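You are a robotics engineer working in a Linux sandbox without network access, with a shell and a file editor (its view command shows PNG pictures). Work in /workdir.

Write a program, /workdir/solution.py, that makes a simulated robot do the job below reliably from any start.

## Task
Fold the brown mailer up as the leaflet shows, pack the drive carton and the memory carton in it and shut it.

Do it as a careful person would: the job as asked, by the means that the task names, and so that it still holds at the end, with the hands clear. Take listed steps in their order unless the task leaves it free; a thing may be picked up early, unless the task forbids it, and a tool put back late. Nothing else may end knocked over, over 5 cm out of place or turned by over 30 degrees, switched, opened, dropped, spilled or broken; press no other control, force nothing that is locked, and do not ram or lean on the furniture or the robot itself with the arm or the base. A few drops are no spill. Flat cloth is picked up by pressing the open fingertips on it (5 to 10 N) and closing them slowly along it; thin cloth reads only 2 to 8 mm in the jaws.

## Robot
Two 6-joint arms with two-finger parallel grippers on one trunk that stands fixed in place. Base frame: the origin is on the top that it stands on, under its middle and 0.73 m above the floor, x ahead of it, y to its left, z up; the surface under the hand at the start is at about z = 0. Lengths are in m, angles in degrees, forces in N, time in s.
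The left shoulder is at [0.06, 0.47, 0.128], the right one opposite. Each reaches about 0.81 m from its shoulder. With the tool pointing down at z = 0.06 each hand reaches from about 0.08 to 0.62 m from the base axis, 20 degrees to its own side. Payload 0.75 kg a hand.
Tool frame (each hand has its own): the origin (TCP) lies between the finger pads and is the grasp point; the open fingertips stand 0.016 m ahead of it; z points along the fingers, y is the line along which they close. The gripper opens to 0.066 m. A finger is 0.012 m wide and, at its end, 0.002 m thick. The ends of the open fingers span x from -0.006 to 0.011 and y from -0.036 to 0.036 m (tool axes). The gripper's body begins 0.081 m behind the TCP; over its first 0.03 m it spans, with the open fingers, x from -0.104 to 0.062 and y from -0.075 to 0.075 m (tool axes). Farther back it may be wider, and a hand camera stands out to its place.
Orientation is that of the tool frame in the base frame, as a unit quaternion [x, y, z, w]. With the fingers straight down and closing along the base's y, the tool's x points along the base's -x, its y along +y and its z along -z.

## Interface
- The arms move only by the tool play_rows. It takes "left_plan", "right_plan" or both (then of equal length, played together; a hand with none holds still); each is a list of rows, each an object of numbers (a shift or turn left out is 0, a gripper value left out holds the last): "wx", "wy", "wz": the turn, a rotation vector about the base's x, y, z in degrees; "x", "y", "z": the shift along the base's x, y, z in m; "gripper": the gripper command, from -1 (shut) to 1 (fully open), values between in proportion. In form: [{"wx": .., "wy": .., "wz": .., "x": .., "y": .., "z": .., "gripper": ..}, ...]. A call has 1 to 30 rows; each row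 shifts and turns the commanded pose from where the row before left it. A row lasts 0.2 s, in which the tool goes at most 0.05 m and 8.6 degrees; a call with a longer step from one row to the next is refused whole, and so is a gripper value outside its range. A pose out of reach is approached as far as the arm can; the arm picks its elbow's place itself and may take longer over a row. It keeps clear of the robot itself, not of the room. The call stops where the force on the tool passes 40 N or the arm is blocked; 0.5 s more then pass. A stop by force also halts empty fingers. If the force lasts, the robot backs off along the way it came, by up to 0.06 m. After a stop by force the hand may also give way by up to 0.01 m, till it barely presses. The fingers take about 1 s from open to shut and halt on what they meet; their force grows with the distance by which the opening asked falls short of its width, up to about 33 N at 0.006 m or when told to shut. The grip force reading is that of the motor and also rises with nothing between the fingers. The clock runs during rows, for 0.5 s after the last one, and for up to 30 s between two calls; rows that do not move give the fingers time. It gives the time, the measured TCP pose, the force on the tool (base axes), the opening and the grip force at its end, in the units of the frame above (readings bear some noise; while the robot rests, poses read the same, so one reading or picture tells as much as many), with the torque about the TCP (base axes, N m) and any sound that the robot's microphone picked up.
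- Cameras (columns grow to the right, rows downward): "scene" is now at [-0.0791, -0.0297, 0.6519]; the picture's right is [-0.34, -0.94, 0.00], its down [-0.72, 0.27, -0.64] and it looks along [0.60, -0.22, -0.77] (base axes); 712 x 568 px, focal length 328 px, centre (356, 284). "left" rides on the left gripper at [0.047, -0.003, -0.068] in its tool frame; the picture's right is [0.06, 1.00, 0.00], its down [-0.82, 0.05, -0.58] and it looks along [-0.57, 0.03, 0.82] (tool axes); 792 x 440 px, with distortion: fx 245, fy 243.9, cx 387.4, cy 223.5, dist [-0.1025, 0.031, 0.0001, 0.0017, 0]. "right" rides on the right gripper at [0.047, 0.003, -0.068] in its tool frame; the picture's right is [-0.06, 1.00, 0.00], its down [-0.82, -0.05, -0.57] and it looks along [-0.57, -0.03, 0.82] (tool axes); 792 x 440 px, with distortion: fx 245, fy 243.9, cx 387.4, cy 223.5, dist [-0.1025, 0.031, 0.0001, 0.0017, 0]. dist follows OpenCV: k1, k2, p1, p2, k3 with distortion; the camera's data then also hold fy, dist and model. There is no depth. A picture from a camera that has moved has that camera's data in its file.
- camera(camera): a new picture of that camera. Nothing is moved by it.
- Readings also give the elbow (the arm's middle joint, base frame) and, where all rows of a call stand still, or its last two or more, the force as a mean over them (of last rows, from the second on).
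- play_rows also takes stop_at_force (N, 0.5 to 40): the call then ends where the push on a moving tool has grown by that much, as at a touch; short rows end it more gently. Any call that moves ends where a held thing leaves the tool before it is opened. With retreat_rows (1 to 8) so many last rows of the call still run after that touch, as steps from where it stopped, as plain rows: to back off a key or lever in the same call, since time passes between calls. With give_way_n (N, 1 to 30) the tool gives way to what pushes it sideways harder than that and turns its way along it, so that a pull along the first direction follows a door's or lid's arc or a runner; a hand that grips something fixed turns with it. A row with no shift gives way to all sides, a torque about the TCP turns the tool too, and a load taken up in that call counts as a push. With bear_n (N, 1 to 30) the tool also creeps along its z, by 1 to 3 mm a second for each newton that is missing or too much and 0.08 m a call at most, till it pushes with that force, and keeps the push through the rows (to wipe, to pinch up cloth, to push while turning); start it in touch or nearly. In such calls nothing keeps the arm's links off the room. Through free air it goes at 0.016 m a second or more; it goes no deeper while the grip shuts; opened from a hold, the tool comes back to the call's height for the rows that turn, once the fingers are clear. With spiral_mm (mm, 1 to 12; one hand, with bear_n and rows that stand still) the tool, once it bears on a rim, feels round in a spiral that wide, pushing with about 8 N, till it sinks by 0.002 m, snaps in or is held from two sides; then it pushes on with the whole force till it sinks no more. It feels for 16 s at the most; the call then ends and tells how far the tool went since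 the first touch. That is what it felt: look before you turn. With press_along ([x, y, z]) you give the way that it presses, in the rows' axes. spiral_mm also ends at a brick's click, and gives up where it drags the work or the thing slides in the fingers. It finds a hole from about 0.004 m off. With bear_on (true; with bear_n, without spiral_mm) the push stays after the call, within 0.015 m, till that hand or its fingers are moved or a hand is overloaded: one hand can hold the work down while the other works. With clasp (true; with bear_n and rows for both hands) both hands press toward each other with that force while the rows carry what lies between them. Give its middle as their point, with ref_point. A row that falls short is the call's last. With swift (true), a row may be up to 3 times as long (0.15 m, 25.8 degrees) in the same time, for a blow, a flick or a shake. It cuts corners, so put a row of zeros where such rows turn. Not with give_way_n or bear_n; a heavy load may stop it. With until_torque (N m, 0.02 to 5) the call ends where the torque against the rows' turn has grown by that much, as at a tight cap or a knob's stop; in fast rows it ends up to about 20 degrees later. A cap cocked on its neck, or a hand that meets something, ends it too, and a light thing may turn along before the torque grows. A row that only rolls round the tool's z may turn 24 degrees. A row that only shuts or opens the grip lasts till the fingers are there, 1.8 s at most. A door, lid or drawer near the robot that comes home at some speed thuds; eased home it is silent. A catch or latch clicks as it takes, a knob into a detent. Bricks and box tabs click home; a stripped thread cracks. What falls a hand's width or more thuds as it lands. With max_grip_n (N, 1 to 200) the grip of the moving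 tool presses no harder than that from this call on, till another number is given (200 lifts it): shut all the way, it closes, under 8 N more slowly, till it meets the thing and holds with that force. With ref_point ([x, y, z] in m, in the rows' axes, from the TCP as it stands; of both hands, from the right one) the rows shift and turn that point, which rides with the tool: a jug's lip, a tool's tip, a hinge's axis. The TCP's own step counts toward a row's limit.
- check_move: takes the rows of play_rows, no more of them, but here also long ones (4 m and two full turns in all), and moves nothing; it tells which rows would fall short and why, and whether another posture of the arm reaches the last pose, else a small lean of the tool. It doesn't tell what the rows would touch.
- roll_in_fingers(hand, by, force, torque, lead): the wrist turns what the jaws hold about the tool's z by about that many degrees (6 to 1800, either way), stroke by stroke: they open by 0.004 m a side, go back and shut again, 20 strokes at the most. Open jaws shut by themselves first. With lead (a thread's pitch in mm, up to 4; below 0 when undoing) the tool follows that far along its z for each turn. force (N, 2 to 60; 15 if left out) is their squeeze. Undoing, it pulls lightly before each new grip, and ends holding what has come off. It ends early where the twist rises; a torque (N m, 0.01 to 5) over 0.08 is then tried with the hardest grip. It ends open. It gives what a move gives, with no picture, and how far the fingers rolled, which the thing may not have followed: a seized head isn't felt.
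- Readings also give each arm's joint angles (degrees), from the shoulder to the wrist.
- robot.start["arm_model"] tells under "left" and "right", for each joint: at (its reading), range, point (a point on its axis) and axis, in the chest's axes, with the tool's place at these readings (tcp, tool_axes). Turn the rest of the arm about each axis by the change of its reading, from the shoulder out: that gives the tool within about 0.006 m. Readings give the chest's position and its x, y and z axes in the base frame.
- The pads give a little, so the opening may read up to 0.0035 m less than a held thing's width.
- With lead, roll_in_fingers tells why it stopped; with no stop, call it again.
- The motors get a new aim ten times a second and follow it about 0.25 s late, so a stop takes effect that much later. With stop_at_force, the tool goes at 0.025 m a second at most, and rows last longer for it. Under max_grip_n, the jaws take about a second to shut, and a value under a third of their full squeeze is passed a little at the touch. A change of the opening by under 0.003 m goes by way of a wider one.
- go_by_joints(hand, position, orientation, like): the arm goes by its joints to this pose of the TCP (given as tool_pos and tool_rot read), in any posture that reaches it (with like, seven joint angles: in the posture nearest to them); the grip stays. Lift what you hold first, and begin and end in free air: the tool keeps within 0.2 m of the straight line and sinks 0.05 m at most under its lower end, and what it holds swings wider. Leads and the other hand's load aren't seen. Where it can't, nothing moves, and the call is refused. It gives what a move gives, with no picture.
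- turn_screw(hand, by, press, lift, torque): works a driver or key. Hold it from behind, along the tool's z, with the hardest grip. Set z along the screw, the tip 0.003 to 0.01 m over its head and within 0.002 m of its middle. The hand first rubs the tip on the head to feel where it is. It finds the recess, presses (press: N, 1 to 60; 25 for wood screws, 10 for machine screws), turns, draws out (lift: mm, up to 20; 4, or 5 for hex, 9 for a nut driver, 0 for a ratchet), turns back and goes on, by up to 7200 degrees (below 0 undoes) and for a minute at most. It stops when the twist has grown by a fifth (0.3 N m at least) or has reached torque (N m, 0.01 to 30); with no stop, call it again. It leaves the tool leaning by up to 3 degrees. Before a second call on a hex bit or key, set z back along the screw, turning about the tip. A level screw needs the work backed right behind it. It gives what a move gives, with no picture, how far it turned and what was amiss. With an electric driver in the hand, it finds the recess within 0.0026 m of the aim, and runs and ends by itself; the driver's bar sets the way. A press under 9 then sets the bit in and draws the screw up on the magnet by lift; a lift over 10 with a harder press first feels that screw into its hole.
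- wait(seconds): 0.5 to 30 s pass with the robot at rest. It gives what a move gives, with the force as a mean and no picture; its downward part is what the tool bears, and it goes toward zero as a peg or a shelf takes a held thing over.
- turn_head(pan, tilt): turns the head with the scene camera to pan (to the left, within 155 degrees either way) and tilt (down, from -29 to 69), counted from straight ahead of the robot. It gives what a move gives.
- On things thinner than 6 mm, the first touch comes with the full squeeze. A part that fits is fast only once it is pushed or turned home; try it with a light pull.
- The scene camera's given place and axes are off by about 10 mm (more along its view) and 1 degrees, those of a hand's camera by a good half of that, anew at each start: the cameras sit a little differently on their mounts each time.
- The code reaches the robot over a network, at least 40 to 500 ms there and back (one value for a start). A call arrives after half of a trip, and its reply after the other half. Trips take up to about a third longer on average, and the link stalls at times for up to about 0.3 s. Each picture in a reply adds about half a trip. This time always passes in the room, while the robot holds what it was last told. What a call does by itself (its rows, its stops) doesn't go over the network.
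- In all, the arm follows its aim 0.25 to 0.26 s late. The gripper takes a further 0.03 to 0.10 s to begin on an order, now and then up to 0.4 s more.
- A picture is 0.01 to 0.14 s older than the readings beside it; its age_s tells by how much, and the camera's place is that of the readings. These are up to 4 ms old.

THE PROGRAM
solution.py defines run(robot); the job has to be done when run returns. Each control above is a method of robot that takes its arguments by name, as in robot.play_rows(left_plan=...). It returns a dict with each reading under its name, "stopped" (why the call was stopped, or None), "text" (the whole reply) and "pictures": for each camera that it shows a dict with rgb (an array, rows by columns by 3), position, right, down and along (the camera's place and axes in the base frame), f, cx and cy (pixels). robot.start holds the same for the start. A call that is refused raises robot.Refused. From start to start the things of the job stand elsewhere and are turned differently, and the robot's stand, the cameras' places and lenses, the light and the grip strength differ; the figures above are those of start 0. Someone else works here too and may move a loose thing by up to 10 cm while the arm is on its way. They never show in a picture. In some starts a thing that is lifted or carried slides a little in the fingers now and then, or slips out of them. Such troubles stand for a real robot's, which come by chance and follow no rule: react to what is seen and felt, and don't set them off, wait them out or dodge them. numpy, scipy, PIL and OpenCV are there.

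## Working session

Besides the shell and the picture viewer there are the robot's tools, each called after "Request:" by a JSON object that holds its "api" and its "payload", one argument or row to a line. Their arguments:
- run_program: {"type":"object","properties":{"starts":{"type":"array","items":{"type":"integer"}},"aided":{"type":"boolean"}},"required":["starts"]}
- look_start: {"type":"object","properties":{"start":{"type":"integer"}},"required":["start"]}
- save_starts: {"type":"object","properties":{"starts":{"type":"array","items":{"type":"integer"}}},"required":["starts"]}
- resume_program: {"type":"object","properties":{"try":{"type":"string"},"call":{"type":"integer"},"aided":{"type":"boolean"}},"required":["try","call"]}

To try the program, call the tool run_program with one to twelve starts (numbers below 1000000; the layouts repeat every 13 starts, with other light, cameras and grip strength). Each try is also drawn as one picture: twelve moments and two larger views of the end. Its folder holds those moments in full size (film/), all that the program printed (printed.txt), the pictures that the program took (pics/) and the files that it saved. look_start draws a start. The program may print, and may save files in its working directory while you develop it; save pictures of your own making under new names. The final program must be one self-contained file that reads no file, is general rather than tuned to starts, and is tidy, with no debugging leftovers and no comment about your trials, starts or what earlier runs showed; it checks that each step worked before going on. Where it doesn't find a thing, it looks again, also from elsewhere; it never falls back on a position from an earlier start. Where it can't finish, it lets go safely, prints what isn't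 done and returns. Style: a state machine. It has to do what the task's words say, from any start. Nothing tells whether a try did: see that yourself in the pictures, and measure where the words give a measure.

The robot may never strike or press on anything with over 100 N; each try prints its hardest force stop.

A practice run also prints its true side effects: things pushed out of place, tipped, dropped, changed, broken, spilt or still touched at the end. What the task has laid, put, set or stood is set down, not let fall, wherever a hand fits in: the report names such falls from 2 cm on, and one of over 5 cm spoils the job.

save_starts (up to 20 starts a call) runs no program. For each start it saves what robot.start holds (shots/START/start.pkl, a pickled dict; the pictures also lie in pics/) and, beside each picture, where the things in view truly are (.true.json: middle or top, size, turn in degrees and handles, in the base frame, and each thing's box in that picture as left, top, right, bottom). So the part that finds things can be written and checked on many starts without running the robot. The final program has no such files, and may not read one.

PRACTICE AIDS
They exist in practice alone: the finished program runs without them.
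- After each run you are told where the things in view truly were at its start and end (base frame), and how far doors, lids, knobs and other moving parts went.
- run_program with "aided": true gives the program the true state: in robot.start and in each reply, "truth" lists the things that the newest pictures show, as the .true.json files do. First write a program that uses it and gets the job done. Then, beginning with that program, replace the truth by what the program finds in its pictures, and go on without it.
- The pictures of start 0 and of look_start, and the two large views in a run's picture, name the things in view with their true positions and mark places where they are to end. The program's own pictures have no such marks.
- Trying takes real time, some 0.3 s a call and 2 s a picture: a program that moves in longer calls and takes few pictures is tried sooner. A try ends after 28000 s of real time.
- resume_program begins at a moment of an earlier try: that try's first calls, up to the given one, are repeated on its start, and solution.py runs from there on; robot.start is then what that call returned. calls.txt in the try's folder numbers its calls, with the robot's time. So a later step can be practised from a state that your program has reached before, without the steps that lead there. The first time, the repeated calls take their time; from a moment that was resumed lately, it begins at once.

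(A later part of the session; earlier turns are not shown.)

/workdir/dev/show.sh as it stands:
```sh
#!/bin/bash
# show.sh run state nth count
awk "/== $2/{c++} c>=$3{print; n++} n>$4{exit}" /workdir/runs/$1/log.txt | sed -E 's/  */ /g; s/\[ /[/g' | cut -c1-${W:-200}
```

Request:
{"api": "run_program", "payload": {
  "starts": [112,113,114,115,116,117],
  "aided": true
}}

```text
start 112: the program ran to its end; ended at 509 s after 197 calls; force stops 0; side effects: none; picture: runs/105_start112/film.png
truly, at the start (base frame, m): brown mailer middle [0.331, 0.002, 0.002], turned 82.0 degrees; drive carton middle [0.315, -0.391, 0.013], turned 81.0 degrees; brown mailer inside top [0.327, 0.003, 0.003], turned 82.0 degrees; memory carton middle [0.216, -0.375, 0.013], turned 81.0 degrees; brown mailer back wall middle [0.241, 0.014, 0.002], turned to -0.0 degrees (shut 90.0, open 0.0); brown mailer right back ear middle [0.259, 0.134, 0.002], turned to 0.0 degrees (shut 90.0, open 0.0); brown mailer front wall middle [0.42, -0.01, 0.002], turned to 0.0 degrees (shut 90.0, open 0.0); brown mailer right outer wall middle [0.348, 0.131, 0.002], turned to -0.0 degrees (shut 90.0, open 0.0); brown mailer left back ear middle [0.226, -0.106, 0.002], turned to 0.0 degrees (shut 90.0, open 0.0); brown mailer lid middle [0.153, 0.026, 0.002], turned to -0.0 degrees (shut 90.0, open 0.0); brown mailer left outer wall middle [0.313, -0.127, 0.002], turned to -0.0 degrees (shut 90.0, open 0.0); brown mailer right wall top middle [0.353, 0.166, 0.002], turned to 0.0 degrees (shut 90.0, open 0.0); order tray middle [0.265, -0.383, 0.006], turned 81.0 degrees; brown mailer right front ear middle [0.435, 0.11, 0.002], turned to -0.0 degrees (shut 90.0, open 0.0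); brown mailer right lid wing middle [0.167, 0.136, 0.002], turned to 0.0 degrees (shut 90.0, open 0.0); brown mailer left wall top middle [0.309, -0.161, 0.002], turned to 0.0 degrees (shut 90.0, open 0.0)
truly, at the end (base frame, m): brown mailer middle [0.27, -0.006, 0.002], turned 81.0 degrees; drive carton middle [0.315, -0.391, 0.013], turned 81.0 degrees; memory carton middle [0.216, -0.375, 0.013], turned 81.0 degrees; brown mailer right lid wing middle [0.23, 0.112, 0.123], turned to 0.5 degrees (shut 90.0, open 0.0); brown mailer left lid wing middle [0.195, -0.106, 0.123], turned to 0.7 degrees (shut 90.0, open 0.0); brown mailer left wall top middle [0.255, -0.1, 0.065], turned to 82.3 degrees (shut 90.0, open 0.0); brown mailer right wall top middle [0.284, 0.088, 0.065], turned to 80.3 degrees (shut 90.0, open 0.0); brown mailer left front ear middle [0.29, -0.106, 0.034], turned to 89.5 degrees (shut 90.0, open 0.0); brown mailer left outer wall middle [0.254, -0.103, 0.033], turned to 89.6 degrees (shut 90.0, open 0.0); brown mailer right outer wall middle [0.285, 0.091, 0.033], turned to 89.6 degrees (shut 90.0, open 0.0); brown mailer left inner wall middle [0.255, -0.096, 0.034], turned to 97.0 degrees (shut 90.0, open 0.0); brown mailer right inner wall middle [0.284, 0.084, 0.035], turned to 99.0 degrees (shut 90.0, open 0.0); brown mailer right back ear middle [0.252, 0.093, 0.032], turned to 89.5 degrees (shut 90.0, open 0.0); brown mailer right front ear middle [0.32, 0.082, 0.034], turned to 89.5 degrees (shut 90.0, open 0.0); brown mailer left back ear middle [0.222, -0.095, 0.032], turned to 89.5 degrees (shut 90.0, open 0.0); brown mailer tuck flap middle [0.213, 0.003, 0.207], turned to 0.5 degrees (shut 90.0, open 0.0)
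truly, parts that move: brown mailer back wall turns from 90 (shut) to 0 (open) degrees: -0 at the start, -0 to 127.4 on the way, 90.3 at the end; brown mailer right back ear turns from 90 (shut) to 0 (open) degrees: 0 at the start, 0 to 163.9 on the way, 89.5 at the end; brown mailer front wall turns from 90 (shut) to 0 (open) degrees: 0 at the start, 0 to 90.3 on the way, 83.7 at the end; brown mailer right outer wall turns from 90 (shut) to 0 (open) degrees: -0 at the start, -7.4 to 90.4 on the way, 89.6 at the end; brown mailer left back ear turns from 90 (shut) to 0 (open) degrees: 0 at the start, 0 to 152 on the way, 89.5 at the end; brown mailer lid turns from 90 (shut) to 0 (open) degrees: -0 at the start, -0.2 to 8.7 on the way, 0.4 at the end; brown mailer left outer wall turns from 90 (shut) to 0 (open) degrees: -0 at the start, -1.9 to 90.4 on the way, 89.6 at the end; brown mailer right wall top turns from 90 (shut) to 0 (open) degrees: 0 at the start, 0 to 90 on the way, 80.3 at the end
Not done: drive carton, memory carton, lid wings, tuck flap, lid

start 113: the program ran to its end; ended at 484 s after 195 calls; force stops 0; side effects: none; picture: runs/105_start113/film.png
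truly, at the start (base frame, m): brown mailer middle [0.237, 0.065, 0.002], turned 115.0 degrees; drive carton middle [0.278, -0.294, 0.013], turned 156.0 degrees; brown mailer inside top [0.233, 0.064, 0.003], turned 115.0 degrees; memory carton middle [0.237, -0.386, 0.013], turned 156.0 degrees; brown mailer left outer wall middle [0.291, -0.053, 0.002], turned to -0.0 degrees (shut 90.0, open 0.0); brown mailer left front ear middle [0.368, -0.008, 0.002], turned to -0.0 degrees (shut 90.0, open 0.0); brown mailer left wall top middle [0.305, -0.085, 0.002], turned to 0.0 degrees (shut 90.0, open 0.0); brown mailer front wall middle [0.319, 0.103, 0.002], turned to 0.0 degrees (shut 90.0, open 0.0); brown mailer left back ear middle [0.206, -0.082, 0.002], turned to 0.0 degrees (shut 90.0, open 0.0); brown mailer left inner wall middle [0.32, -0.116, 0.002], turned to 0.0 degrees (shut 90.0, open 0.0); brown mailer back wall middle [0.154, 0.028, 0.002], turned to -0.0 degrees (shut 90.0, open 0.0); brown mailer left lid wing middle [0.119, -0.11, 0.002], turned to 0.0 degrees (shut 90.0, open 0.0); brown mailer right outer wall middle [0.182, 0.183, 0.002], turned to -0.0 degrees (shut 90.0, open 0.0); brown mailer right front ear middle [0.267, 0.213, 0.002], turned to -0.0 degrees (shut 90.0, open 0.0); brown mailer lid middle [0.073, -0.01, 0.002], turned to -0.0 degrees (shut 90.0, open 0.0); brown mailer right back ear middle [0.105, 0.138, 0.002], turned to 0.0 degrees (shut 90.0, open 0.0)
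truly, at the end (base frame, m): brown mailer middle [0.26, -0.005, 0.002], turned 81.0 degrees; drive carton middle [0.278, -0.294, 0.013], turned 156.0 degrees; brown mailer inside top [0.256, -0.004, 0.003], turned 81.0 degrees; memory carton middle [0.237, -0.386, 0.013], turned 156.0 degrees; brown mailer right lid wing middle [0.219, 0.113, 0.123], turned to 0.3 degrees (shut 90.0, open 0.0); brown mailer left lid wing middle [0.185, -0.105, 0.123], turned to 1.3 degrees (shut 90.0, open 0.0); brown mailer left wall top middle [0.245, -0.099, 0.065], turned to 82.8 degrees (shut 90.0, open 0.0); brown mailer right wall top middle [0.275, 0.089, 0.065], turned to 79.4 degrees (shut 90.0, open 0.0); brown mailer left front ear middle [0.281, -0.105, 0.034], turned to 89.5 degrees (shut 90.0, open 0.0); brown mailer left outer wall middle [0.245, -0.102, 0.033], turned to 89.6 degrees (shut 90.0, open 0.0); brown mailer left inner wall middle [0.246, -0.095, 0.034], turned to 96.5 degrees (shut 90.0, open 0.0); brown mailer right outer wall middle [0.275, 0.092, 0.033], turned to 89.6 degrees (shut 90.0, open 0.0); brown mailer right inner wall middle [0.274, 0.085, 0.035], turned to 99.8 degrees (shut 90.0, open 0.0); brown mailer right back ear middle [0.242, 0.094, 0.032], turned to 89.5 degrees (shut 90.0, open 0.0); brown mailer right front ear middle [0.31, 0.083, 0.034], turned to 89.5 degrees (shut 90.0, open 0.0); brown mailer left back ear middle [0.213, -0.094, 0.032], turned to 89.5 degrees (shut 90.0, open 0.0)
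truly, parts that move: brown mailer left outer wall turns from 90 (shut) to 0 (open) degrees: -0 at the start, -1.6 to 90.4 on the way, 89.6 at the end; brown mailer left front ear turns from 90 (shut) to 0 (open) degrees: -0 at the start, -0 to 164 on the way, 89.5 at the end; brown mailer left wall top turns from 90 (shut) to 0 (open) degrees: 0 at the start, 0 to 99.5 on the way, 82.8 at the end; brown mailer front wall turns from 90 (shut) to 0 (open) degrees: 0 at the start, 0 to 89.3 on the way, 83.8 at the end; brown mailer left back ear turns from 90 (shut) to 0 (open) degrees: 0 at the start, 0 to 148.7 on the way, 89.5 at the end; brown mailer left inner wall turns from 90 (shut) to 0 (open) degrees: 0 at the start, 0 to 109.3 on the way, 96.5 at the end; brown mailer back wall turns from 90 (shut) to 0 (open) degrees: -0 at the start, -0.1 to 126.8 on the way, 90.1 at the end; brown mailer left lid wing turns from 90 (shut) to 0 (open) degrees: 0 at the start, 0 to 1.4 on the way, 1.3 at the end
Not done: drive carton, memory carton, lid wings, tuck flap, lid

start 114: the program ran to its end; ended at 536 s after 218 calls; force stops 0; side effects: none; picture: runs/105_start114/film.png
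truly, at the start (base frame, m): brown mailer middle [0.331, 0.054, 0.002], turned 88.0 degrees; drive carton middle [0.14, -0.302, 0.013], turned -94.0 degrees; brown mailer inside top [0.327, 0.054, 0.003], turned 88.0 degrees; memory carton middle [0.24, -0.309, 0.013], turned -94.0 degrees; brown mailer front wall middle [0.422, 0.05, 0.002], turned to -0.0 degrees (shut 90.0, open 0.0); brown mailer back wall middle [0.241, 0.058, 0.002], turned to -0.0 degrees (shut 90.0, open 0.0); brown mailer left outer wall middle [0.326, -0.076, 0.002], turned to -0.0 degrees (shut 90.0, open 0.0); brown mailer right outer wall middle [0.337, 0.184, 0.002], turned to -0.0 degrees (shut 90.0, open 0.0); brown mailer left front ear middle [0.415, -0.071, 0.002], turned to -0.0 degrees (shut 90.0, open 0.0); brown mailer right front ear middle [0.426, 0.171, 0.002], turned to -0.0 degrees (shut 90.0, open 0.0); brown mailer left back ear middle [0.237, -0.063, 0.002], turned to 0.0 degrees (shut 90.0, open 0.0); brown mailer right back ear middle [0.248, 0.179, 0.002], turned to 0.0 degrees (shut 90.0, open 0.0); brown mailer left wall top middle [0.324, -0.111, 0.002], turned to 0.0 degrees (shut 90.0, open 0.0); brown mailer right wall top middle [0.339, 0.219, 0.002], turned to 0.0 degrees (shut 90.0, open 0.0); brown mailer lid middle [0.152, 0.062, 0.002], turned to -0.0 degrees (shut 90.0, open 0.0); brown mailer left inner wall middle [0.323, -0.145, 0.002], turned to 0.0 degrees (shut 90.0, open 0.0)
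truly, at the end (base frame, m): brown mailer middle [0.261, -0.003, 0.002], turned 80.0 degrees; drive carton middle [0.14, -0.302, 0.013], turned -94.0 degrees; memory carton middle [0.24, -0.309, 0.013], turned -94.0 degrees; brown mailer right wall top middle [0.277, 0.09, 0.065], turned to 80.8 degrees (shut 90.0, open 0.0); brown mailer right lid wing middle [0.223, 0.115, 0.123], turned to 0.3 degrees (shut 90.0, open 0.0); brown mailer left lid wing middle [0.184, -0.102, 0.123], turned to 0.6 degrees (shut 90.0, open 0.0); brown mailer right front ear middle [0.313, 0.084, 0.034], turned to 89.5 degrees (shut 90.0, open 0.0); brown mailer left wall top middle [0.244, -0.097, 0.065], turned to 82.1 degrees (shut 90.0, open 0.0); brown mailer right outer wall middle [0.278, 0.094, 0.033], turned to 89.6 degrees (shut 90.0, open 0.0); brown mailer right inner wall middle [0.277, 0.087, 0.035], turned to 98.5 degrees (shut 90.0, open 0.0); brown mailer left front ear middle [0.28, -0.103, 0.034], turned to 89.5 degrees (shut 90.0, open 0.0); brown mailer left outer wall middle [0.243, -0.1, 0.033], turned to 89.6 degrees (shut 90.0, open 0.0); brown mailer left inner wall middle [0.245, -0.093, 0.034], turned to 97.1 degrees (shut 90.0, open 0.0); brown mailer right back ear middle [0.245, 0.096, 0.032], turned to 89.5 degrees (shut 90.0, open 0.0); brown mailer left back ear middle [0.212, -0.091, 0.032], turned to 89.5 degrees (shut 90.0, open 0.0); order tray middle [0.19, -0.306, 0.006], turned -94.0 degrees
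truly, parts that move: brown mailer front wall turns from 90 (shut) to 0 (open) degrees: -0 at the start, -0 to 89.3 on the way, 83.7 at the end; brown mailer back wall turns from 90 (shut) to 0 (open) degrees: -0 at the start, -0 to 129.2 on the way, 90.3 at the end; brown mailer left outer wall turns from 90 (shut) to 0 (open) degrees: -0 at the start, -2 to 90.4 on the way, 89.6 at the end; brown mailer right outer wall turns from 90 (shut) to 0 (open) degrees: -0 at the start, -6 to 90.5 on the way, 89.6 at the end; brown mailer left front ear turns from 90 (shut) to 0 (open) degrees: -0 at the start, -3.9 to 164 on the way, 89.5 at the end; brown mailer right front ear turns from 90 (shut) to 0 (open) degrees: -0 at the start, -0 to 149.6 on the way, 89.5 at the end; brown mailer left back ear turns from 90 (shut) to 0 (open) degrees: 0 at the start, 0 to 147.3 on the way, 89.5 at the end; brown mailer right back ear turns from 90 (shut) to 0 (open) degrees: 0 at the start, 0 to 163.3 on the way, 89.5 at the end
Not done: drive carton, memory carton, lid wings, tuck flap, lid

start 115: the program ran to its end; ended at 546 s after 220 calls; force stops 0; side effects: none; picture: runs/105_start115/film.png
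truly, at the start (base frame, m): brown mailer middle [0.255, 0.075, 0.002], turned 70.0 degrees; drive carton middle [0.23, -0.284, 0.013], turned -150.0 degrees; brown mailer inside top [0.251, 0.076, 0.003], turned 70.0 degrees; memory carton middle [0.28, -0.371, 0.013], turned -150.0 degrees; brown mailer front wall middle [0.34, 0.044, 0.002], turned to 0.0 degrees (shut 90.0, open 0.0); brown mailer left front ear middle [0.297, -0.07, 0.002], turned to -0.0 degrees (shut 90.0, open 0.0); brown mailer right front ear middle [0.381, 0.158, 0.002], turned to -0.0 degrees (shut 90.0, open 0.0); brown mailer left outer wall middle [0.21, -0.047, 0.002], turned to -0.0 degrees (shut 90.0, open 0.0); brown mailer right outer wall middle [0.3, 0.197, 0.002], turned to -0.0 degrees (shut 90.0, open 0.0); brown mailer left wall top middle [0.198, -0.08, 0.002], turned to 0.0 degrees (shut 90.0, open 0.0); order tray middle [0.255, -0.328, 0.006], turned -150.0 degrees; brown mailer back wall middle [0.17, 0.106, 0.002], turned to -0.0 degrees (shut 90.0, open 0.0); brown mailer right wall top middle [0.312, 0.23, 0.002], turned to 0.0 degrees (shut 90.0, open 0.0); brown mailer left inner wall middle [0.186, -0.112, 0.002], turned to 0.0 degrees (shut 90.0, open 0.0); brown mailer left back ear middle [0.129, -0.008, 0.002], turned to 0.0 degrees (shut 90.0, open 0.0); brown mailer right back ear middle [0.213, 0.22, 0.002], turned to 0.0 degrees (shut 90.0, open 0.0)
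truly, at the end (base frame, m): brown mailer middle [0.259, 0.0, 0.002], turned 81.0 degrees; drive carton middle [0.23, -0.284, 0.013], turned -150.0 degrees; memory carton middle [0.28, -0.371, 0.013], turned -150.0 degrees; brown mailer right wall top middle [0.274, 0.094, 0.065], turned to 79.2 degrees (shut 90.0, open 0.0); brown mailer left wall top middle [0.243, -0.094, 0.065], turned to 79.8 degrees (shut 90.0, open 0.0); brown mailer left front ear middle [0.279, -0.1, 0.034], turned to 89.5 degrees (shut 90.0, open 0.0); brown mailer right front ear middle [0.31, 0.088, 0.034], turned to 89.5 degrees (shut 90.0, open 0.0); brown mailer right lid wing middle [0.206, 0.121, 0.122], turned to 0.4 degrees (shut 90.0, open 0.0); brown mailer left lid wing middle [0.17, -0.097, 0.122], turned to 1.4 degrees (shut 90.0, open 0.0); brown mailer left outer wall middle [0.242, -0.097, 0.033], turned to 89.6 degrees (shut 90.0, open 0.0); brown mailer right outer wall middle [0.275, 0.097, 0.033], turned to 89.6 degrees (shut 90.0, open 0.0); brown mailer left inner wall middle [0.244, -0.09, 0.035], turned to 99.4 degrees (shut 90.0, open 0.0); brown mailer right inner wall middle [0.274, 0.09, 0.035], turned to 100.0 degrees (shut 90.0, open 0.0); brown mailer right back ear middle [0.239, 0.1, 0.034], turned to 89.5 degrees (shut 90.0, open 0.0); brown mailer left back ear middle [0.207, -0.088, 0.034], turned to 89.5 degrees (shut 90.0, open 0.0); order tray middle [0.255, -0.328, 0.006], turned -150.0 degrees
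truly, parts that move: brown mailer front wall turns from 90 (shut) to 0 (open) degrees: 0 at the start, 0 to 89.2 on the way, 83.5 at the end; brown mailer left front ear turns from 90 (shut) to 0 (open) degrees: -0 at the start, -2.8 to 164.1 on the way, 89.5 at the end; brown mailer right front ear turns from 90 (shut) to 0 (open) degrees: -0 at the start, -0 to 154.4 on the way, 89.5 at the end; brown mailer left outer wall turns from 90 (shut) to 0 (open) degrees: -0 at the start, -0.2 to 90.5 on the way, 89.6 at the end; brown mailer right outer wall turns from 90 (shut) to 0 (open) degrees: -0 at the start, -5 to 90.5 on the way, 89.6 at the end; brown mailer left wall top turns from 90 (shut) to 0 (open) degrees: 0 at the start, 0 to 99.1 on the way, 79.8 at the end; brown mailer back wall turns from 90 (shut) to 0 (open) degrees: -0 at the start, -0 to 126.1 on the way, 83.5 at the end; brown mailer right wall top turns from 90 (shut) to 0 (open) degrees: 0 at the start, 0 to 86.1 on the way, 79.2 at the end
Not done: drive carton, memory carton, lid wings, tuck flap, lid

start 116: the program ran to its end; ended at 528 s after 217 calls; force stops 0; side effects: none; picture: runs/105_start116/film.png
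truly, at the start (base frame, m): brown mailer middle [0.215, 0.014, 0.002], turned 103.0 degrees; drive carton middle [0.262, -0.32, 0.013], turned 93.0 degrees; brown mailer inside top [0.211, 0.013, 0.003], turned 103.0 degrees; memory carton middle [0.162, -0.324, 0.013], turned 93.0 degrees; order tray middle [0.212, -0.322, 0.006], turned 93.0 degrees; brown mailer left inner wall middle [0.261, -0.179, 0.002], turned to 0.0 degrees (shut 90.0, open 0.0); brown mailer left wall top middle [0.253, -0.146, 0.002], turned to 0.0 degrees (shut 90.0, open 0.0); brown mailer left outer wall middle [0.245, -0.112, 0.002], turned to -0.0 degrees (shut 90.0, open 0.0); brown mailer left back ear middle [0.156, -0.124, 0.002], turned to 0.0 degrees (shut 90.0, open 0.0); brown mailer left front ear middle [0.33, -0.083, 0.002], turned to -0.0 degrees (shut 90.0, open 0.0); brown mailer left lid wing middle [0.065, -0.134, 0.002], turned to 0.0 degrees (shut 90.0, open 0.0); brown mailer right front ear middle [0.274, 0.153, 0.002], turned to -0.0 degrees (shut 90.0, open 0.0); brown mailer right inner wall middle [0.17, 0.208, 0.002], turned to 0.0 degrees (shut 90.0, open 0.0); brown mailer right wall top middle [0.178, 0.175, 0.002], turned to 0.0 degrees (shut 90.0, open 0.0)
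truly, at the end (base frame, m): brown mailer middle [0.269, -0.003, 0.002], turned 80.0 degrees; drive carton middle [0.262, -0.32, 0.013], turned 93.0 degrees; brown mailer inside top [0.266, -0.003, 0.003], turned 80.0 degrees; memory carton middle [0.162, -0.324, 0.013], turned 93.0 degrees; brown mailer right lid wing middle [0.231, 0.115, 0.123], turned to 0.2 degrees (shut 90.0, open 0.0); brown mailer left lid wing middle [0.194, -0.102, 0.123], turned to 0.7 degrees (shut 90.0, open 0.0); brown mailer left wall top middle [0.253, -0.097, 0.065], turned to 81.9 degrees (shut 90.0, open 0.0); brown mailer right wall top middle [0.285, 0.091, 0.065], turned to 79.9 degrees (shut 90.0, open 0.0); brown mailer left front ear middle [0.289, -0.103, 0.034], turned to 89.5 degrees (shut 90.0, open 0.0); brown mailer left outer wall middle [0.253, -0.1, 0.033], turned to 89.6 degrees (shut 90.0, open 0.0); brown mailer left inner wall middle [0.254, -0.093, 0.034], turned to 97.3 degrees (shut 90.0, open 0.0); brown mailer right outer wall middle [0.286, 0.094, 0.033], turned to 89.6 degrees (shut 90.0, open 0.0); brown mailer right inner wall middle [0.285, 0.087, 0.035], turned to 99.3 degrees (shut 90.0, open 0.0); brown mailer right back ear middle [0.253, 0.096, 0.032], turned to 89.5 degrees (shut 90.0, open 0.0); brown mailer right front ear middle [0.321, 0.084, 0.034], turned to 89.5 degrees (shut 90.0, open 0.0); brown mailer left back ear middle [0.221, -0.092, 0.032], turned to 89.5 degrees (shut 90.0, open 0.0)
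truly, parts that move: brown mailer left inner wall turns from 90 (shut) to 0 (open) degrees: 0 at the start, 0 to 109.1 on the way, 97.3 at the end; brown mailer left wall top turns from 90 (shut) to 0 (open) degrees: 0 at the start, 0 to 99.1 on the way, 81.9 at the end; brown mailer left outer wall turns from 90 (shut) to 0 (open) degrees: -0 at the start, -0.2 to 90.4 on the way, 89.6 at the end; brown mailer left back ear turns from 90 (shut) to 0 (open) degrees: 0 at the start, 0 to 145.1 on the way, 89.5 at the end; brown mailer left front ear turns from 90 (shut) to 0 (open) degrees: -0 at the start, -4.6 to 166.1 on the way, 89.5 at the end; brown mailer left lid wing turns from 90 (shut) to 0 (open) degrees: 0 at the start, 0 to 1.1 on the way, 0.7 at the end; brown mailer right front ear turns from 90 (shut) to 0 (open) degrees: -0 at the start, -0 to 157.5 on the way, 89.5 at the end; brown mailer right inner wall turns from 90 (shut) to 0 (open) degrees: 0 at the start, 0 to 109.8 on the way, 99.3 at the end
fold_ears: the ears on the left do not stay folded
Not done: drive carton, memory carton, lid wings, tuck flap, lid

start 117: the program ran to its end; ended at 748 s after 327 calls; force stops 0; side effects: none; picture: runs/105_start117/film.png
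truly, at the start (base frame, m): brown mailer middle [0.326, 0.081, 0.002], turned 98.0 degrees; drive carton middle [0.239, -0.296, 0.013], turned -128.0 degrees; brown mailer inside top [0.322, 0.081, 0.003], turned 98.0 degrees; memory carton middle [0.318, -0.357, 0.013], turned -128.0 degrees; brown mailer front wall middle [0.415, 0.095, 0.002], turned to 0.0 degrees (shut 90.0, open 0.0); brown mailer left outer wall middle [0.344, -0.047, 0.002], turned to -0.0 degrees (shut 90.0, open 0.0); brown mailer left front ear middle [0.431, -0.025, 0.002], turned to -0.0 degrees (shut 90.0, open 0.0); brown mailer back wall middle [0.236, 0.068, 0.002], turned to -0.0 degrees (shut 90.0, open 0.0); order tray middle [0.278, -0.326, 0.006], turned -128.0 degrees; brown mailer left wall top middle [0.35, -0.082, 0.002], turned to 0.0 degrees (shut 90.0, open 0.0); brown mailer left back ear middle [0.255, -0.051, 0.002], turned to 0.0 degrees (shut 90.0, open 0.0); brown mailer right outer wall middle [0.307, 0.21, 0.002], turned to -0.0 degrees (shut 90.0, open 0.0); brown mailer left inner wall middle [0.355, -0.116, 0.002], turned to 0.0 degrees (shut 90.0, open 0.0); brown mailer right front ear middle [0.396, 0.214, 0.002], turned to -0.0 degrees (shut 90.0, open 0.0); brown mailer right back ear middle [0.22, 0.188, 0.002], turned to 0.0 degrees (shut 90.0, open 0.0); brown mailer right wall top middle [0.302, 0.245, 0.002], turned to 0.0 degrees (shut 90.0, open 0.0)
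truly, at the end (base frame, m): brown mailer middle [0.266, -0.009, 0.002], turned 77.0 degrees; drive carton middle [0.239, -0.296, 0.013], turned -128.0 degrees; memory carton middle [0.318, -0.357, 0.013], turned -128.0 degrees; brown mailer right wall top middle [0.287, 0.084, 0.065], turned to 81.1 degrees (shut 90.0, open 0.0); brown mailer right lid wing middle [0.233, 0.112, 0.123], turned to 0.2 degrees (shut 90.0, open 0.0); brown mailer left lid wing middle [0.185, -0.103, 0.123], turned to 1.0 degrees (shut 90.0, open 0.0); brown mailer left wall top middle [0.245, -0.102, 0.065], turned to 80.8 degrees (shut 90.0, open 0.0); brown mailer right front ear middle [0.322, 0.076, 0.034], turned to 89.5 degrees (shut 90.0, open 0.0); brown mailer right outer wall middle [0.288, 0.087, 0.033], turned to 89.6 degrees (shut 90.0, open 0.0); brown mailer left front ear middle [0.28, -0.11, 0.034], turned to 89.5 degrees (shut 90.0, open 0.0); brown mailer right inner wall middle [0.286, 0.08, 0.035], turned to 98.2 degrees (shut 90.0, open 0.0); brown mailer left outer wall middle [0.244, -0.105, 0.033], turned to 89.6 degrees (shut 90.0, open 0.0); brown mailer left inner wall middle [0.246, -0.098, 0.035], turned to 98.5 degrees (shut 90.0, open 0.0); brown mailer left back ear middle [0.213, -0.094, 0.032], turned to 89.5 degrees (shut 90.0, open 0.0); order tray middle [0.278, -0.326, 0.006], turned -128.0 degrees; brown mailer front wall middle [0.327, -0.023, 0.033], turned to 83.6 degrees (shut 90.0, open 0.0)
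truly, parts that move: brown mailer front wall turns from 90 (shut) to 0 (open) degrees: 0 at the start, 0 to 88.9 on the way, 83.6 at the end; brown mailer left outer wall turns from 90 (shut) to 0 (open) degrees: -0 at the start, -0.1 to 90.5 on the way, 89.6 at the end; brown mailer left front ear turns from 90 (shut) to 0 (open) degrees: -0 at the start, -0 to 166.8 on the way, 89.5 at the end; brown mailer back wall turns from 90 (shut) to 0 (open) degrees: -0 at the start, -0.1 to 125.9 on the way, 90.1 at the end; brown mailer left wall top turns from 90 (shut) to 0 (open) degrees: 0 at the start, 0 to 98 on the way, 80.8 at the end; brown mailer left back ear turns from 90 (shut) to 0 (open) degrees: 0 at the start, 0 to 146.9 on the way, 89.5 at the end; brown mailer right outer wall turns from 90 (shut) to 0 (open) degrees: -0 at the start, -4.5 to 90.5 on the way, 89.6 at the end; brown mailer left inner wall turns from 90 (shut) to 0 (open) degrees: 0 at the start, 0 to 109.8 on the way, 98.5 at the end
press_tabs: the tabs of a side wall do not click
press_tabs: the tabs of a side wall do not click
Not done: drive carton, memory carton, lid wings, tuck flap, lid
```

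```bash
cd /workdir && for s in 112 113 114 115 116 117; do echo "-- $s"; grep -E "victim|skipped|heard|PRINT|== (check|take|stand|recover|leave|set_down)" runs/105_start$s/log.txt | cut -c1-80 | tr '\n' '|' ; echo; done; W=190 dev/show.sh 105_start117 set_down 1 150 | grep -v "mv press_tabs"
```

```text
-- 112
victim -1|134 !! roll_inner+18  ['heard: click, click']|141 == stand_box clock 349|186 !! seat_tabs+6  ['heard: click, click']|187 == leave_wall clock 477|192 == set_down clock 489|PRINT Not done: drive carton, memory carton, lid wings, tuck flap, lid|
-- 113
victim -1|seat skipped|133 !! hand_over+2  ['heard: click, click']|140 == stand_box clock 330|184 !! seat_tabs+6  ['heard: click, click']|185 == leave_wall clock 454|190 == set_down clock 467|PRINT Not done: drive carton, memory carton, lid wings, tuck flap, lid|
-- 114
victim -1|seat skipped|149 !! hand_over+2  ['heard: click, click']|156 == stand_box clock 367|201 == leave_wall clock 490|206 == set_down clock 501|213 !! press_tabs+6  ['heard: click, click']|PRINT Not done: drive carton, memory carton, lid wings, tuck flap, lid|
-- 115
victim -1|seat skipped|154 == stand_box clock 369|196 == leave_wall clock 487|201 == set_down clock 498|213 !! press_tabs+9  ['heard: click, click']|219 !! press_tabs+8  ['heard: click, click']|PRINT Not done: drive carton, memory carton, lid wings, tuck flap, lid|
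-- 116
victim -1|seat skipped|128 !! hand_over+2  ['heard: click, click']|135 == stand_box clock 310|PRINT fold_ears: the ears on the left do not stay folded|164 == recover clock 385|206 !! seat_tabs+6  ['heard: click, click']|207 == leave_wall clock 500|212 == set_down clock 511|PRINT Not done: drive carton, memory carton, lid wings, tuck flap, lid|
-- 117
victim 1|138 !! seat_tabs+6  ['heard: click, click']|145 == stand_box clock 333|seat skipped|185 == leave_wall clock 435|189 == set_down clock 450|PRINT press_tabs: the tabs of a side wall do not click|223 == recover clock 514|228 == check_walls clock 522|PRINT press_tabs: the tabs of a side wall do not click|266 == recover clock 603|271 == check_walls clock 612|276 == take_wall clock 630|282 == stand_box clock 642|310 == leave_wall clock 711|315 == set_down clock 720|321 !! press_tabs+6  ['heard: click, click']|PRINT Not done: drive carton, memory carton, lid wings, tuck flap, lid|
189 == set_down clock 450
190 mv set_down+3 R[-44 -103 116] e[6 5 -1] r[-1 0 -1] F[0 -9 8] o8.1/22
191 mv set_down+4 R[-11 -98 16] e[0 5 7] r[1 0 -1] F[-1 -1 3] o54.5
192 mv set_down+6 R[31 -101 79] e[1 0 -5] F[-2 -1 -9] o54.5
193 mv set_down+7 R[59 -201 153] e[-1 -1 3] F[7 11 4] o54.5
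194 look set_down+8 fit 1.29 (260 -4 y-8.8 t0 l0 r0) err [2 -1 0] [0 0 0]
194 == press_tabs clock 461
199 look press_tabs+6 fit 1.28 (259 -4 y-8.8 t0 l0 r0) err [1 -1 0] [0 0 0]
206 look press_tabs+6 fit 1.28 (260 -5 y-9.0 t0 l0 r0) err [2 -1 0] [0 0 0]
213 look press_tabs+6 fit 1.28 (260 -5 y-8.7 t0 l0 r0) err [1 -1 0] [0 0 0]
220 look press_tabs+6 fit 1.28 (260 -6 y-9.0 t0 l0 r0) err [2 -1 0] [0 0 0]
PRINT press_tabs: the tabs of a side wall do not click
223 == recover clock 514
224 mv withdraw+7 L[76 201 215] e[2 -3 4] F[-18 8 -10] o0.0
225 mv withdraw+8 L[-23 293 189] e[-2 2 -1] F[12 -5 6] o0.0
226 mv withdraw+7 R[75 -200 213] e[2 3 4] F[0 1 -9] o0.1
227 mv withdraw+8 R[66 -271 190] e[-2 0 0] F[9 7 6] o0.1
228 look recover+25 fit 1.30 (261 -5 y-8.9 t0 l0 r0) err [2 0 0] [0 0 0]
228 == check_walls clock 522
229 mv check_walls+3 L[-1 204 76] e[-1 -1 1] F[-10 8 -1] o66.1
231 look check_walls+4 fit 1.25 (261 -5 y-8.8 t0 l0 r0) err [2 0 0] [0 0 0] l.S=90/87 l.top=70/81 l.in=107/100
232 mv withdraw+7 L[1 216 163] e[1 -1 -1] F[0 -1 -10] o66.1
233 mv withdraw+8 L[-22 290 190] e[-1 0 0] F[11 -8 3] o66.1
234 mv check_walls+3 R[-2 -207 73] e[-2 -2 -2] F[0 -3 4] o66.0
236 look check_walls+4 fit 1.20 (261 -5 y-8.9 t0 l0 r0) err [2 0 0] [0 0 0] r.S=90/89 r.top=82/80 r.in=98/100
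237 mv withdraw+7 R[1 -217 166] e[2 1 2] F[0 2 -8] o66.0
238 mv withdraw+8 R[68 -273 190] e[1 0 0] F[0 1 -9] o66.0
238 == press_tabs clock 554
243 look press_tabs+6 fit 1.27 (261 -5 y-8.9 t0 l0 r0) err [2 0 0] [0 0 0]
250 look press_tabs+6 fit 1.27 (261 -6 y-9.1 t0 l0 r0) err [2 -1 0] [0 0 0] l.fe=82/90 l.top=50/81 l.in=64/100
257 look press_tabs+6 fit 1.28 (261 -6 y-9.1 t0 l0 r0) err [2 -1 0] [0 0 0] l.S=51/87
264 look press_tabs+6 fit 1.26 (261 -6 y-9.1 t0 l0 r0) err [2 -1 0] [0 0 0]
PRINT press_tabs: the tabs of a side wall do not click
266 == recover clock 603
267 mv withdraw+7 L[80 201 210] e[3 -1 2] F[-19 10 -10] o0.0
268 mv withdraw+8 L[-24 293 188] e[-2 1 -2] F[11 -5 6] o0.0
269 mv withdraw+7 R[76 -201 213] e[2 2 4] F[-1 0 -8] o0.0
270 mv withdraw+8 R[67 -272 190] e[-1 -1 0] F[9 8 6] o0.0
271 look recover+25 fit 1.28 (261 -4 y-9.1 t0 l0 r0) err [2 -1 0] [0 0 0]
271 == check_walls clock 612
272 mv check_walls+3 L[-1 205 77] e[-1 0 2] F[-11 8 0] o65.9
274 look check_walls+4 fit 1.13 (262 -4 y-8.8 t0 l0 r0) err [2 -1 0] [0 0 0] l.S=51/51 l.top=52/40 l.in=64/101
275 mv withdraw+7 L[2 216 163] e[1 -1 -1] F[1 -1 -9] o65.9
276 mv withdraw+8 L[-22 290 191] e[-1 1 1] F[12 -6 4] o65.9
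276 == take_wall clock 630
278 mv take_wall+4 R[31 -93 84] e[1 2 0] F[-1 -1 -8] o45.5
279 look take_wall+4 fit 1.27 (261 -4 y-8.9 t0 l0 r0) err [1 -1 0] [0 0 0]
281 mv take_wall+5 R[-10 -92 15] e[0 2 1] F[-7 -15 1] o45.5
282 mv take_wall+6 R[-10 -90 16] e[0 4 2] F[-6 -10 2] o8.6/22
282 == stand_box clock 642
283 look stand_box+2 fit 1.26 (261 -1 y-8.8 t1 l0 r-0) err [1 -1 1] [0 -1 0]
284 mv stand_box+6 R[50 -85 13] e[-3 4 6] r[1 0 0] F[-13 -15 9] o8.6/22
285 look stand_box+7 fit 1.26 (308 1 y-0.2 t2 l0 r0) err [1 -1 2] [0 -1 0]
285 == lay_back clock 648
286 mv lay_back+11 R[-6 -97 20] e[1 2 -2] r[0 0 1] F[-5 -3 -7] o8.6/22
287 mv lay_back+12 R[28 -101 49] e[-1 -1 -2] r[-2 0 1] F[2 1 4] o8.6/22
288 mv lay_back+13 R[-19 -98 9] e[4 1 0] r[1 -1 1] F[10 1 2] o8.7/22
289 look lay_back+14 fit 1.14 (401 -1 y1.0 t84 l-1 r-0) err [0 0 0] [0 1 0]
289 == roll_inner clock 659
292 mv roll_inner+6 L[-3 192 42] e[0 0 0] F[5 10 7] o49.3
293 mv roll_inner+10 L[-4 122 70] e[-1 2 0] F[8 10 3] o49.3
294 mv roll_inner+12 R[-9 -95 20] e[5 2 -1] r[1 -1 1] F[10 4 -2] o8.6/22
295 mv roll_inner+12 R[-7 -95 14] e[10 2 -1] r[1 -1 1] F[16 -3 2] o8.6/22
296 look roll_inner+12 fit 0.97 (402 -2 y0.8 t90 l-1 r-0) err [0 0 0] [0 0 0]
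297 mv roll_inner+13 L[-8 83 55] e[-3 6 -4] F[6 14 0] o50.8
298 look roll_inner+14 fit 1.06 (402 -1 y1.0 t90 l-1 r-0) err [0 1 0] [0 0 0] l.fe=88/90 l.S=83/87 l.top=51/59 l.in=63/12
299 mv roll_inner+15 L[-16 86 29] e[-4 4 -1] F[5 8 4] o36.2
300 look roll_inner+16 fit 1.19 (402 -1 y0.7 t90 l-1 r-0) err [0 0 -1] [0 0 0] l.S=88/87 l.top=62/82 l.in=86/42
304 mv roll_inner+17 L[-17 88 13] e[1 -1 1] F[-8 3 -1] o23.2
305 mv roll_inner+18 L[-17 95 31] e[1 0 -1] F[-3 -17 -7] o11.2/3
306 look roll_inner+19 fit 1.18 (394 4 y4.7 t90 l-1 r-1) err [0 -2 -1] [0 0 1] l.top=70/78 l.in=108/100
307 mv seat_tabs+3 L[-16 96 17] e[2 2 0] F[-3 -15 -3] o9.0/22
308 mv seat_tabs+4 L[-15 96 17] e[2 1 0] F[-2 -15 -2] o9.2/12
309 mv seat_tabs+6 L[-11 98 23] e[4 -7 4] F[1 10 2] o13.8
310 mv seat_tabs+8 L[-16 97 16] e[-1 1 0] F[-8 -15 1] o19.7
310 == leave_wall clock 711
311 mv leave_wall+3 L[-16 97 16] e[0 1 0] F[-8 -7 1] o54.8
312 look leave_wall+4 fit 1.25 (394 6 y4.4 t90 l-1 r-1) err [-1 -1 -1] [0 0 1] l.top=78/80 l.in=101/100
313 mv leave_wall+5 L[18 92 89] e[3 -3 -1] F[-9 2 -2] o54.8
314 mv leave_wall+6 L[64 229 62] e[4 -1 2] F[-11 -2 1] o54.8
315 look leave_wall+7 fit 1.18 (394 7 y4.2 t90 l-1 r-1) err [-1 2 -1] [0 0 1] F=84/76 l.S=90/90 l.top=78/40 l.in=?/101
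315 == set_down clock 720
316 mv set_down+3 R[-45 -90 106] e[6 4 -3] r[0 0 -1] F[4 -6 6] o8.7/22
317 mv set_down+4 R[-8 -99 15] e[1 4 3] r[1 0 0] F[-6 -12 1] o55.2
318 mv set_down+6 R[33 -96 78] e[0 0 -5] F[-4 -5 -7] o55.2
319 mv set_down+7 R[59 -201 152] e[-1 -1 2] F[7 12 2] o55.2
320 look set_down+8 fit 1.30 (269 -5 y-12.5 t0 l0 r0) err [2 -1 0] [0 0 1]
320 == press_tabs clock 734
321 !! press_tabs+6 ['heard: click, click']
325 look press_tabs+6 fit 1.30 (270 -5 y-12.5 t0 l0 r0) err [2 -1 0] [0 0 0] l.top=81/40 l.in=98/101
327 == until fetch
PRINT Not done: drive carton, memory carton, lid wings, tuck flap, lid
327 == end clock 748
```

```bash
cd /workdir && W=200 dev/show.sh 105_start116 stand_box 1 50; ls runs/105_start116/pics | sed -n 30,60p | tr '\n' ' '; grep -l "do not stay folded" runs/*/log.txt runs/*/printed.txt 2>/dev/null | tail
```

```text
135 == stand_box clock 310
136 look stand_box+2 fit 1.22 (426 69 y9.0 t91 l0 r-0) err [0 0 0] [0 0 0] F=84/83 r.top=83/80 r.in=98/100
137 mv stand_box+6 R[-38 -142 90] e[7 4 -3] r[-1 -1 0] F[0 -10 16] o8.6/22
138 look stand_box+7 fit 1.23 (312 2 y-0.8 t1 l2 r-0) err [3 0 -5] [0 0 0]
138 == fold_ears clock 317
140 mv push_ear+13 L[-93 127 41] e[0 0 0] F[-9 8 5] o0.0
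143 mv push_ear+15 L[-39 62 38] e[-1 0 0] F[6 -6 -8] o0.0
144 mv push_ear+16 L[-25 168 54] e[0 -2 4] F[14 -5 -7] o0.0
145 mv push_ear+13 L[85 129 36] e[0 2 -2] F[-13 8 3] o0.0
146 mv push_ear+15 L[43 64 39] e[-2 1 -2] F[-13 11 2] o0.0
147 mv push_ear+16 L[24 170 48] e[-1 0 -2] F[13 -8 -8] o0.0
148 mv fold_ears+7 L[-5 205 74] e[-5 0 -1] F[13 -10 0] o65.4
150 look fold_ears+8 fit 1.21 (312 1 y-1.7 t0 l4 r-1) err [0 1 -1] [0 1 0] l.S=0/0
152 mv push_ear+13 L[84 126 40] e[1 -1 1] F[-1 -1 5] o0.2
154 mv push_ear+15 L[43 62 39] e[0 -1 -1] F[-6 5 -4] o0.2
155 mv push_ear+16 L[24 168 51] e[-1 -2 1] F[13 -7 -6] o0.2
156 mv fold_ears+7 L[-5 205 73] e[-5 0 -2] F[14 -10 -1] o66.3
158 look fold_ears+8 fit 1.17 (312 1 y-2.0 t-1 l4 r-0) err [1 0 -1] [0 1 0]
159 mv push_ear+13 L[86 129 40] e[3 2 1] F[-13 7 3] o0.0
160 mv push_ear+15 L[42 62 40] e[-1 0 -1] F[-14 11 1] o0.0
161 mv push_ear+16 L[23 169 48] e[-2 -1 -2] F[13 -7 -6] o0.0
162 mv fold_ears+7 L[-3 205 74] e[-3 0 -1] F[13 -10 -1] o65.9
164 look fold_ears+8 fit 1.15 (312 0 y-2.1 t-1 l4 r-1) err [1 0 0] [0 2 0]
PRINT fold_ears: the ears on the left do not stay folded
164 == recover clock 385
165 mv withdraw+7 L[-3 214 165] e[-1 -2 0] F[0 -1 -11] o65.9
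166 mv withdraw+8 L[-45 281 193] e[-4 1 2] F[12 -8 3] o65.9
167 look recover+14 fit 1.24 (310 0 y-1.5 t-2 l5 r-1) err [1 0 0] [0 3 0] l.fe=87/64 l.be=90/84
168 mv recover+19 R[-16 -98 11] e[2 1 3] r[0 0 -1] F[15 16 0] o8.6/22
169 look recover+20 fit 1.24 (299 -2 y-0.3 t1 l0 r0) err [0 0 0] [0 1 0] F=84/90
169 == fold_ears clock 400
171 mv push_ear+13 L[79 127 42] e[0 -1 1] F[-13 8 3] o0.0
172 mv push_ear+15 L[37 64 37] e[-2 2 -2] F[-12 11 3] o0.0
173 mv push_ear+16 L[24 170 49] e[-1 0 -1] F[11 -9 -7] o0.0
174 mv fold_ears+7 L[-6 205 73] e[-6 0 -2] F[12 -12 -2] o65.7
176 look fold_ears+8 fit 1.17 (297 -2 y-0.1 t1 l1 r0) err [1 0 0] [0 1 0]
177 mv fold_ears+12 L[42 249 123] e[2 -1 3] F[-1 -1 -10] o0.0
177 == lay_back clock 424
178 mv lay_back+11 R[-4 -94 25] e[3 3 3] r[0 -1 -1] F[7 6 -7] o8.6/22
179 mv lay_back+12 R[38 -95 57] e[0 0 4] r[0 0 0] F[1 2 4] o8.6/22
180 mv lay_back+13 R[-17 -96 11] e[6 1 2] r[0 0 -1] F[6 3 1] o8.7/22
181 look lay_back+14 fit 1.24 (404 0 y-0.1 t86 l-0 r-0) err [0 0 1] [0 1 0]
181 == raise_side clock 432
183 mv raise_side+9 L[34 199 -25] e[-1 -1 0] F[-6 5 10] o0.0
184 mv raise_side+11 L[37 107 84] e[0 0 -2] F[-1 12 9] o0.0
185 mv raise_side+13 L[34 174 73] e[-1 -1 3] F[-2 -10 -12] o0.0
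186 look raise_side+14 fit 1.25 (400 3 y3.0 t88 l-1 r-1) err [0 1 0] [0 0 1] l.S=40/40
186 == roll_inner clock 444
188 mv roll_inner+6 L[-5 193 43] e[-1 1 1] F[9 -3 -1] o49.4
189 mv roll_inner+10 L[-5 118 67] e[-1 -2 2] F[7 10 3] o49.2
190 mv roll_inner+12 R[-7 -98 16] e[6 0 0] r[0 0 0] F[6 0 -2] o8.6/22
027_left.png 028_right.json 028_right.png 031_scene.json 031_scene.png 033_scene.json 033_scene.png 037_scene.json 037_scene.png 043_scene.json 043_scene.png 049_scene.json 049_scene.png 050_left.json 050_left.png 053_scene.json 053_scene.png 069_scene.json 069_scene.png 071_scene.json 071_scene.png 077_scene.json 077_scene.png 079_scene.json 079_scene.png 096_scene.json 096_scene.png 113_scene.json 113_scene.png 114_right.json 114_right.png runs/085_start3/log.txt
runs/092_start25/log.txt
runs/105_start116/log.txt
runs/085_start3/printed.txt
runs/092_start25/printed.txt
runs/105_start116/printed.txt
```

```bash
cd /workdir && ls runs/105_start116/pics | grep png | sed -n 20,60p | tr '\n' ' '; cat dev/ears.py | head -40; cat dev/vt.py | head -50
```

```text
043_scene.png 049_scene.png 050_left.png 053_scene.png 069_scene.png 071_scene.png 077_scene.png 079_scene.png 096_scene.png 113_scene.png 114_right.png 120_scene.png 124_scene.png 127_scene.png 132_scene.png 138_scene.png 140_scene.png 143_scene.png 149_scene.png 159_scene.png 161_scene.png 173_scene.png 174_left.png 182_scene.png 183_left.png 189_scene.png 190_left.png 193_scene.png 195_scene.png 201_scene.png 202_left.png 207_scene.png 212_scene.png 219_scene.png 221_scene.png 223_scene.png 229_scene.png 235_scene.png 238_scene.png 243_scene.png import sys; sys.path.insert(0,'/workdir/dev')
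from lk import *
ims=[]
for R in sorted(sum([glob.glob('/workdir/runs/%s*'%a) for a in sys.argv[1:]],[])):
    for l in open(R+'/log.txt'):
        if ' look fold_ears' not in l: continue
        n=int(l.split()[0]); d,views=get(R.split('/')[-1]+'/../'+R.split('/')[-1],n); v=views[1]; out=[]; side=1 if d['hands'][0]=='left' else -1
        for ear in (('front ear',side),('back ear',side)):
            sc={a:S.brown_cover(v,{**d['shape'],ear:a},ear) for a in range(0,140,4)}; a=max(sc,key=sc.get)
            out.append('%s/%d (%d vs %d)'%('%.0f'%d['true'][ear] if ear in d['true'] else '?',a,max(s for a,s in sc.items() if a>=64),max(s for a,s in sc.items() if a<=48)))
        print(R[-11:],n,side,*out); c=v.rgb.copy(); c[v.brown]=(255,0,0); ims.append(c[100:400:2,200:600:2])
mont(ims,9)
"""vision test helpers"""
import sys,pickle,glob,json,time,types,numpy as np,cv2
np.set_printoptions(precision=1,suppress=True,linewidth=200)
S=types.ModuleType('S'); exec(''.join(open('/workdir/src/%s.py'%n).read() for n in ('core','blank','see')),S.__dict__)
LAY=[(.326,.081,8.4),(.221,.018,-32.1),(.324,.054,-15.9),(.349,.031,18.6),(.24,.087,3.2),(.293,.042,18.6),(.252,.035,38.6),(.337,.013,11.5),(.331,.002,-7.7),(.237,.065,24.6),(.331,.054,-2.5),(.255,.075,-20.2),(.215,.014,13.2)]
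def load(f):
    c=json.load(open(f[:-4]+'.json')); c['rgb']=cv2.imread(f)[...,::-1].copy(); return c
def draw(view,shape,scale=2,box=None,camera=None):
    im=cv2.resize(view.rgb,None,fx=scale,fy=scale,interpolation=cv2.INTER_CUBIC); sk=S.Sketch(view,[(shape,view.camera if camera is None else camera)],1); w=sk.worth(np.zeros(0),0)
    for p,x in zip(view.project(sk.points),w): cv2.circle(im,tuple(np.int32((p+.5)*scale*16-8).tolist()),20,(0,255,0) if x>.1 else (255,0,0) if x<-.1 else (0,0,255),-1,cv2.LINE_AA,4)
    return im if box is None else im[int(box[1]*scale):int(box[3]*scale),int(box[0]*scale):int(box[2]*scale)]
def mont(ims,cols):
    h=max(i.shape[0] for i in ims); w=max(i.shape[1] for i in ims); W=np.zeros((h*((len(ims)+cols-1)//cols),w*cols,3),np.uint8)
    for j,im in enumerate(ims): W[h*(j//cols):h*(j//cols)+im.shape[0],w*(j%cols):w*(j%cols)+im.shape[1]]=im if im.ndim==3 else im[...,None]
    cv2.imwrite('/workdir/pics/a.png',W[...,::-1])
def nudged(cam,v): return S.pose(cam[:3,3]+v[:3],S.spin(v[3:])@cam[:3,:3])
NAMES={'front wall':'front','back wall':'back','lid':'lid','tuck flap':'flap'}
for w,sd in (('left',-1),('right',1)):
    for a,b in (('inner wall','inner'),('wall top','top'),('outer wall','outer'),('front ear','front ear'),('back ear','back ear'),('lid wing','wing')): NAMES[w+' '+a]=(b,sd)
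def shape_of(truth,last={}):
    d={t['name']:t for t in truth}; s=dict(last)
    for n,t in d.items():
        if n[13:] in NAMES: s[NAMES[n[13:]]]=t['now']
    if 'brown mailer' in d:
        m=d['brown mailer']; yaw=m['yaw']-90; ax=[t['axis'] for n,t in d.items() if n[13:] in ('front wall','back wall','lid','tuck flap')]
        s['roll']=0
        if ax:
            a=np.array(ax[0])*np.sign(ax[0][1]); yaw=np.degrees(np.arctan2(-a[0],a[1])); s['roll']=np.degrees(np.arcsin(a[2]))
        s.update(x=0,y=0,lift=0,yaw=yaw,tilt=m['tilt']); o=(np.array(m['centre'])-S.apply(S.box_of(s),(0,0,.0015)))*1e3; s.update(x=o[0],y=o[1],lift=o[2])
    return s
def scene8():
    v=S.View(load('/workdir/runs/005_start8/pics/003_scene.png')); sig=np.r_[[.01]*3,[.02]*3]; sh=dict(x=331,y=2,yaw=-7.7)
    model=lambda x:[(sh,nudged(v.given,x*sig))]
    x=S.refine([v],model,S.search([v],model,np.zeros(6),(8,5,3,2))); return model(x)[0][1]
```

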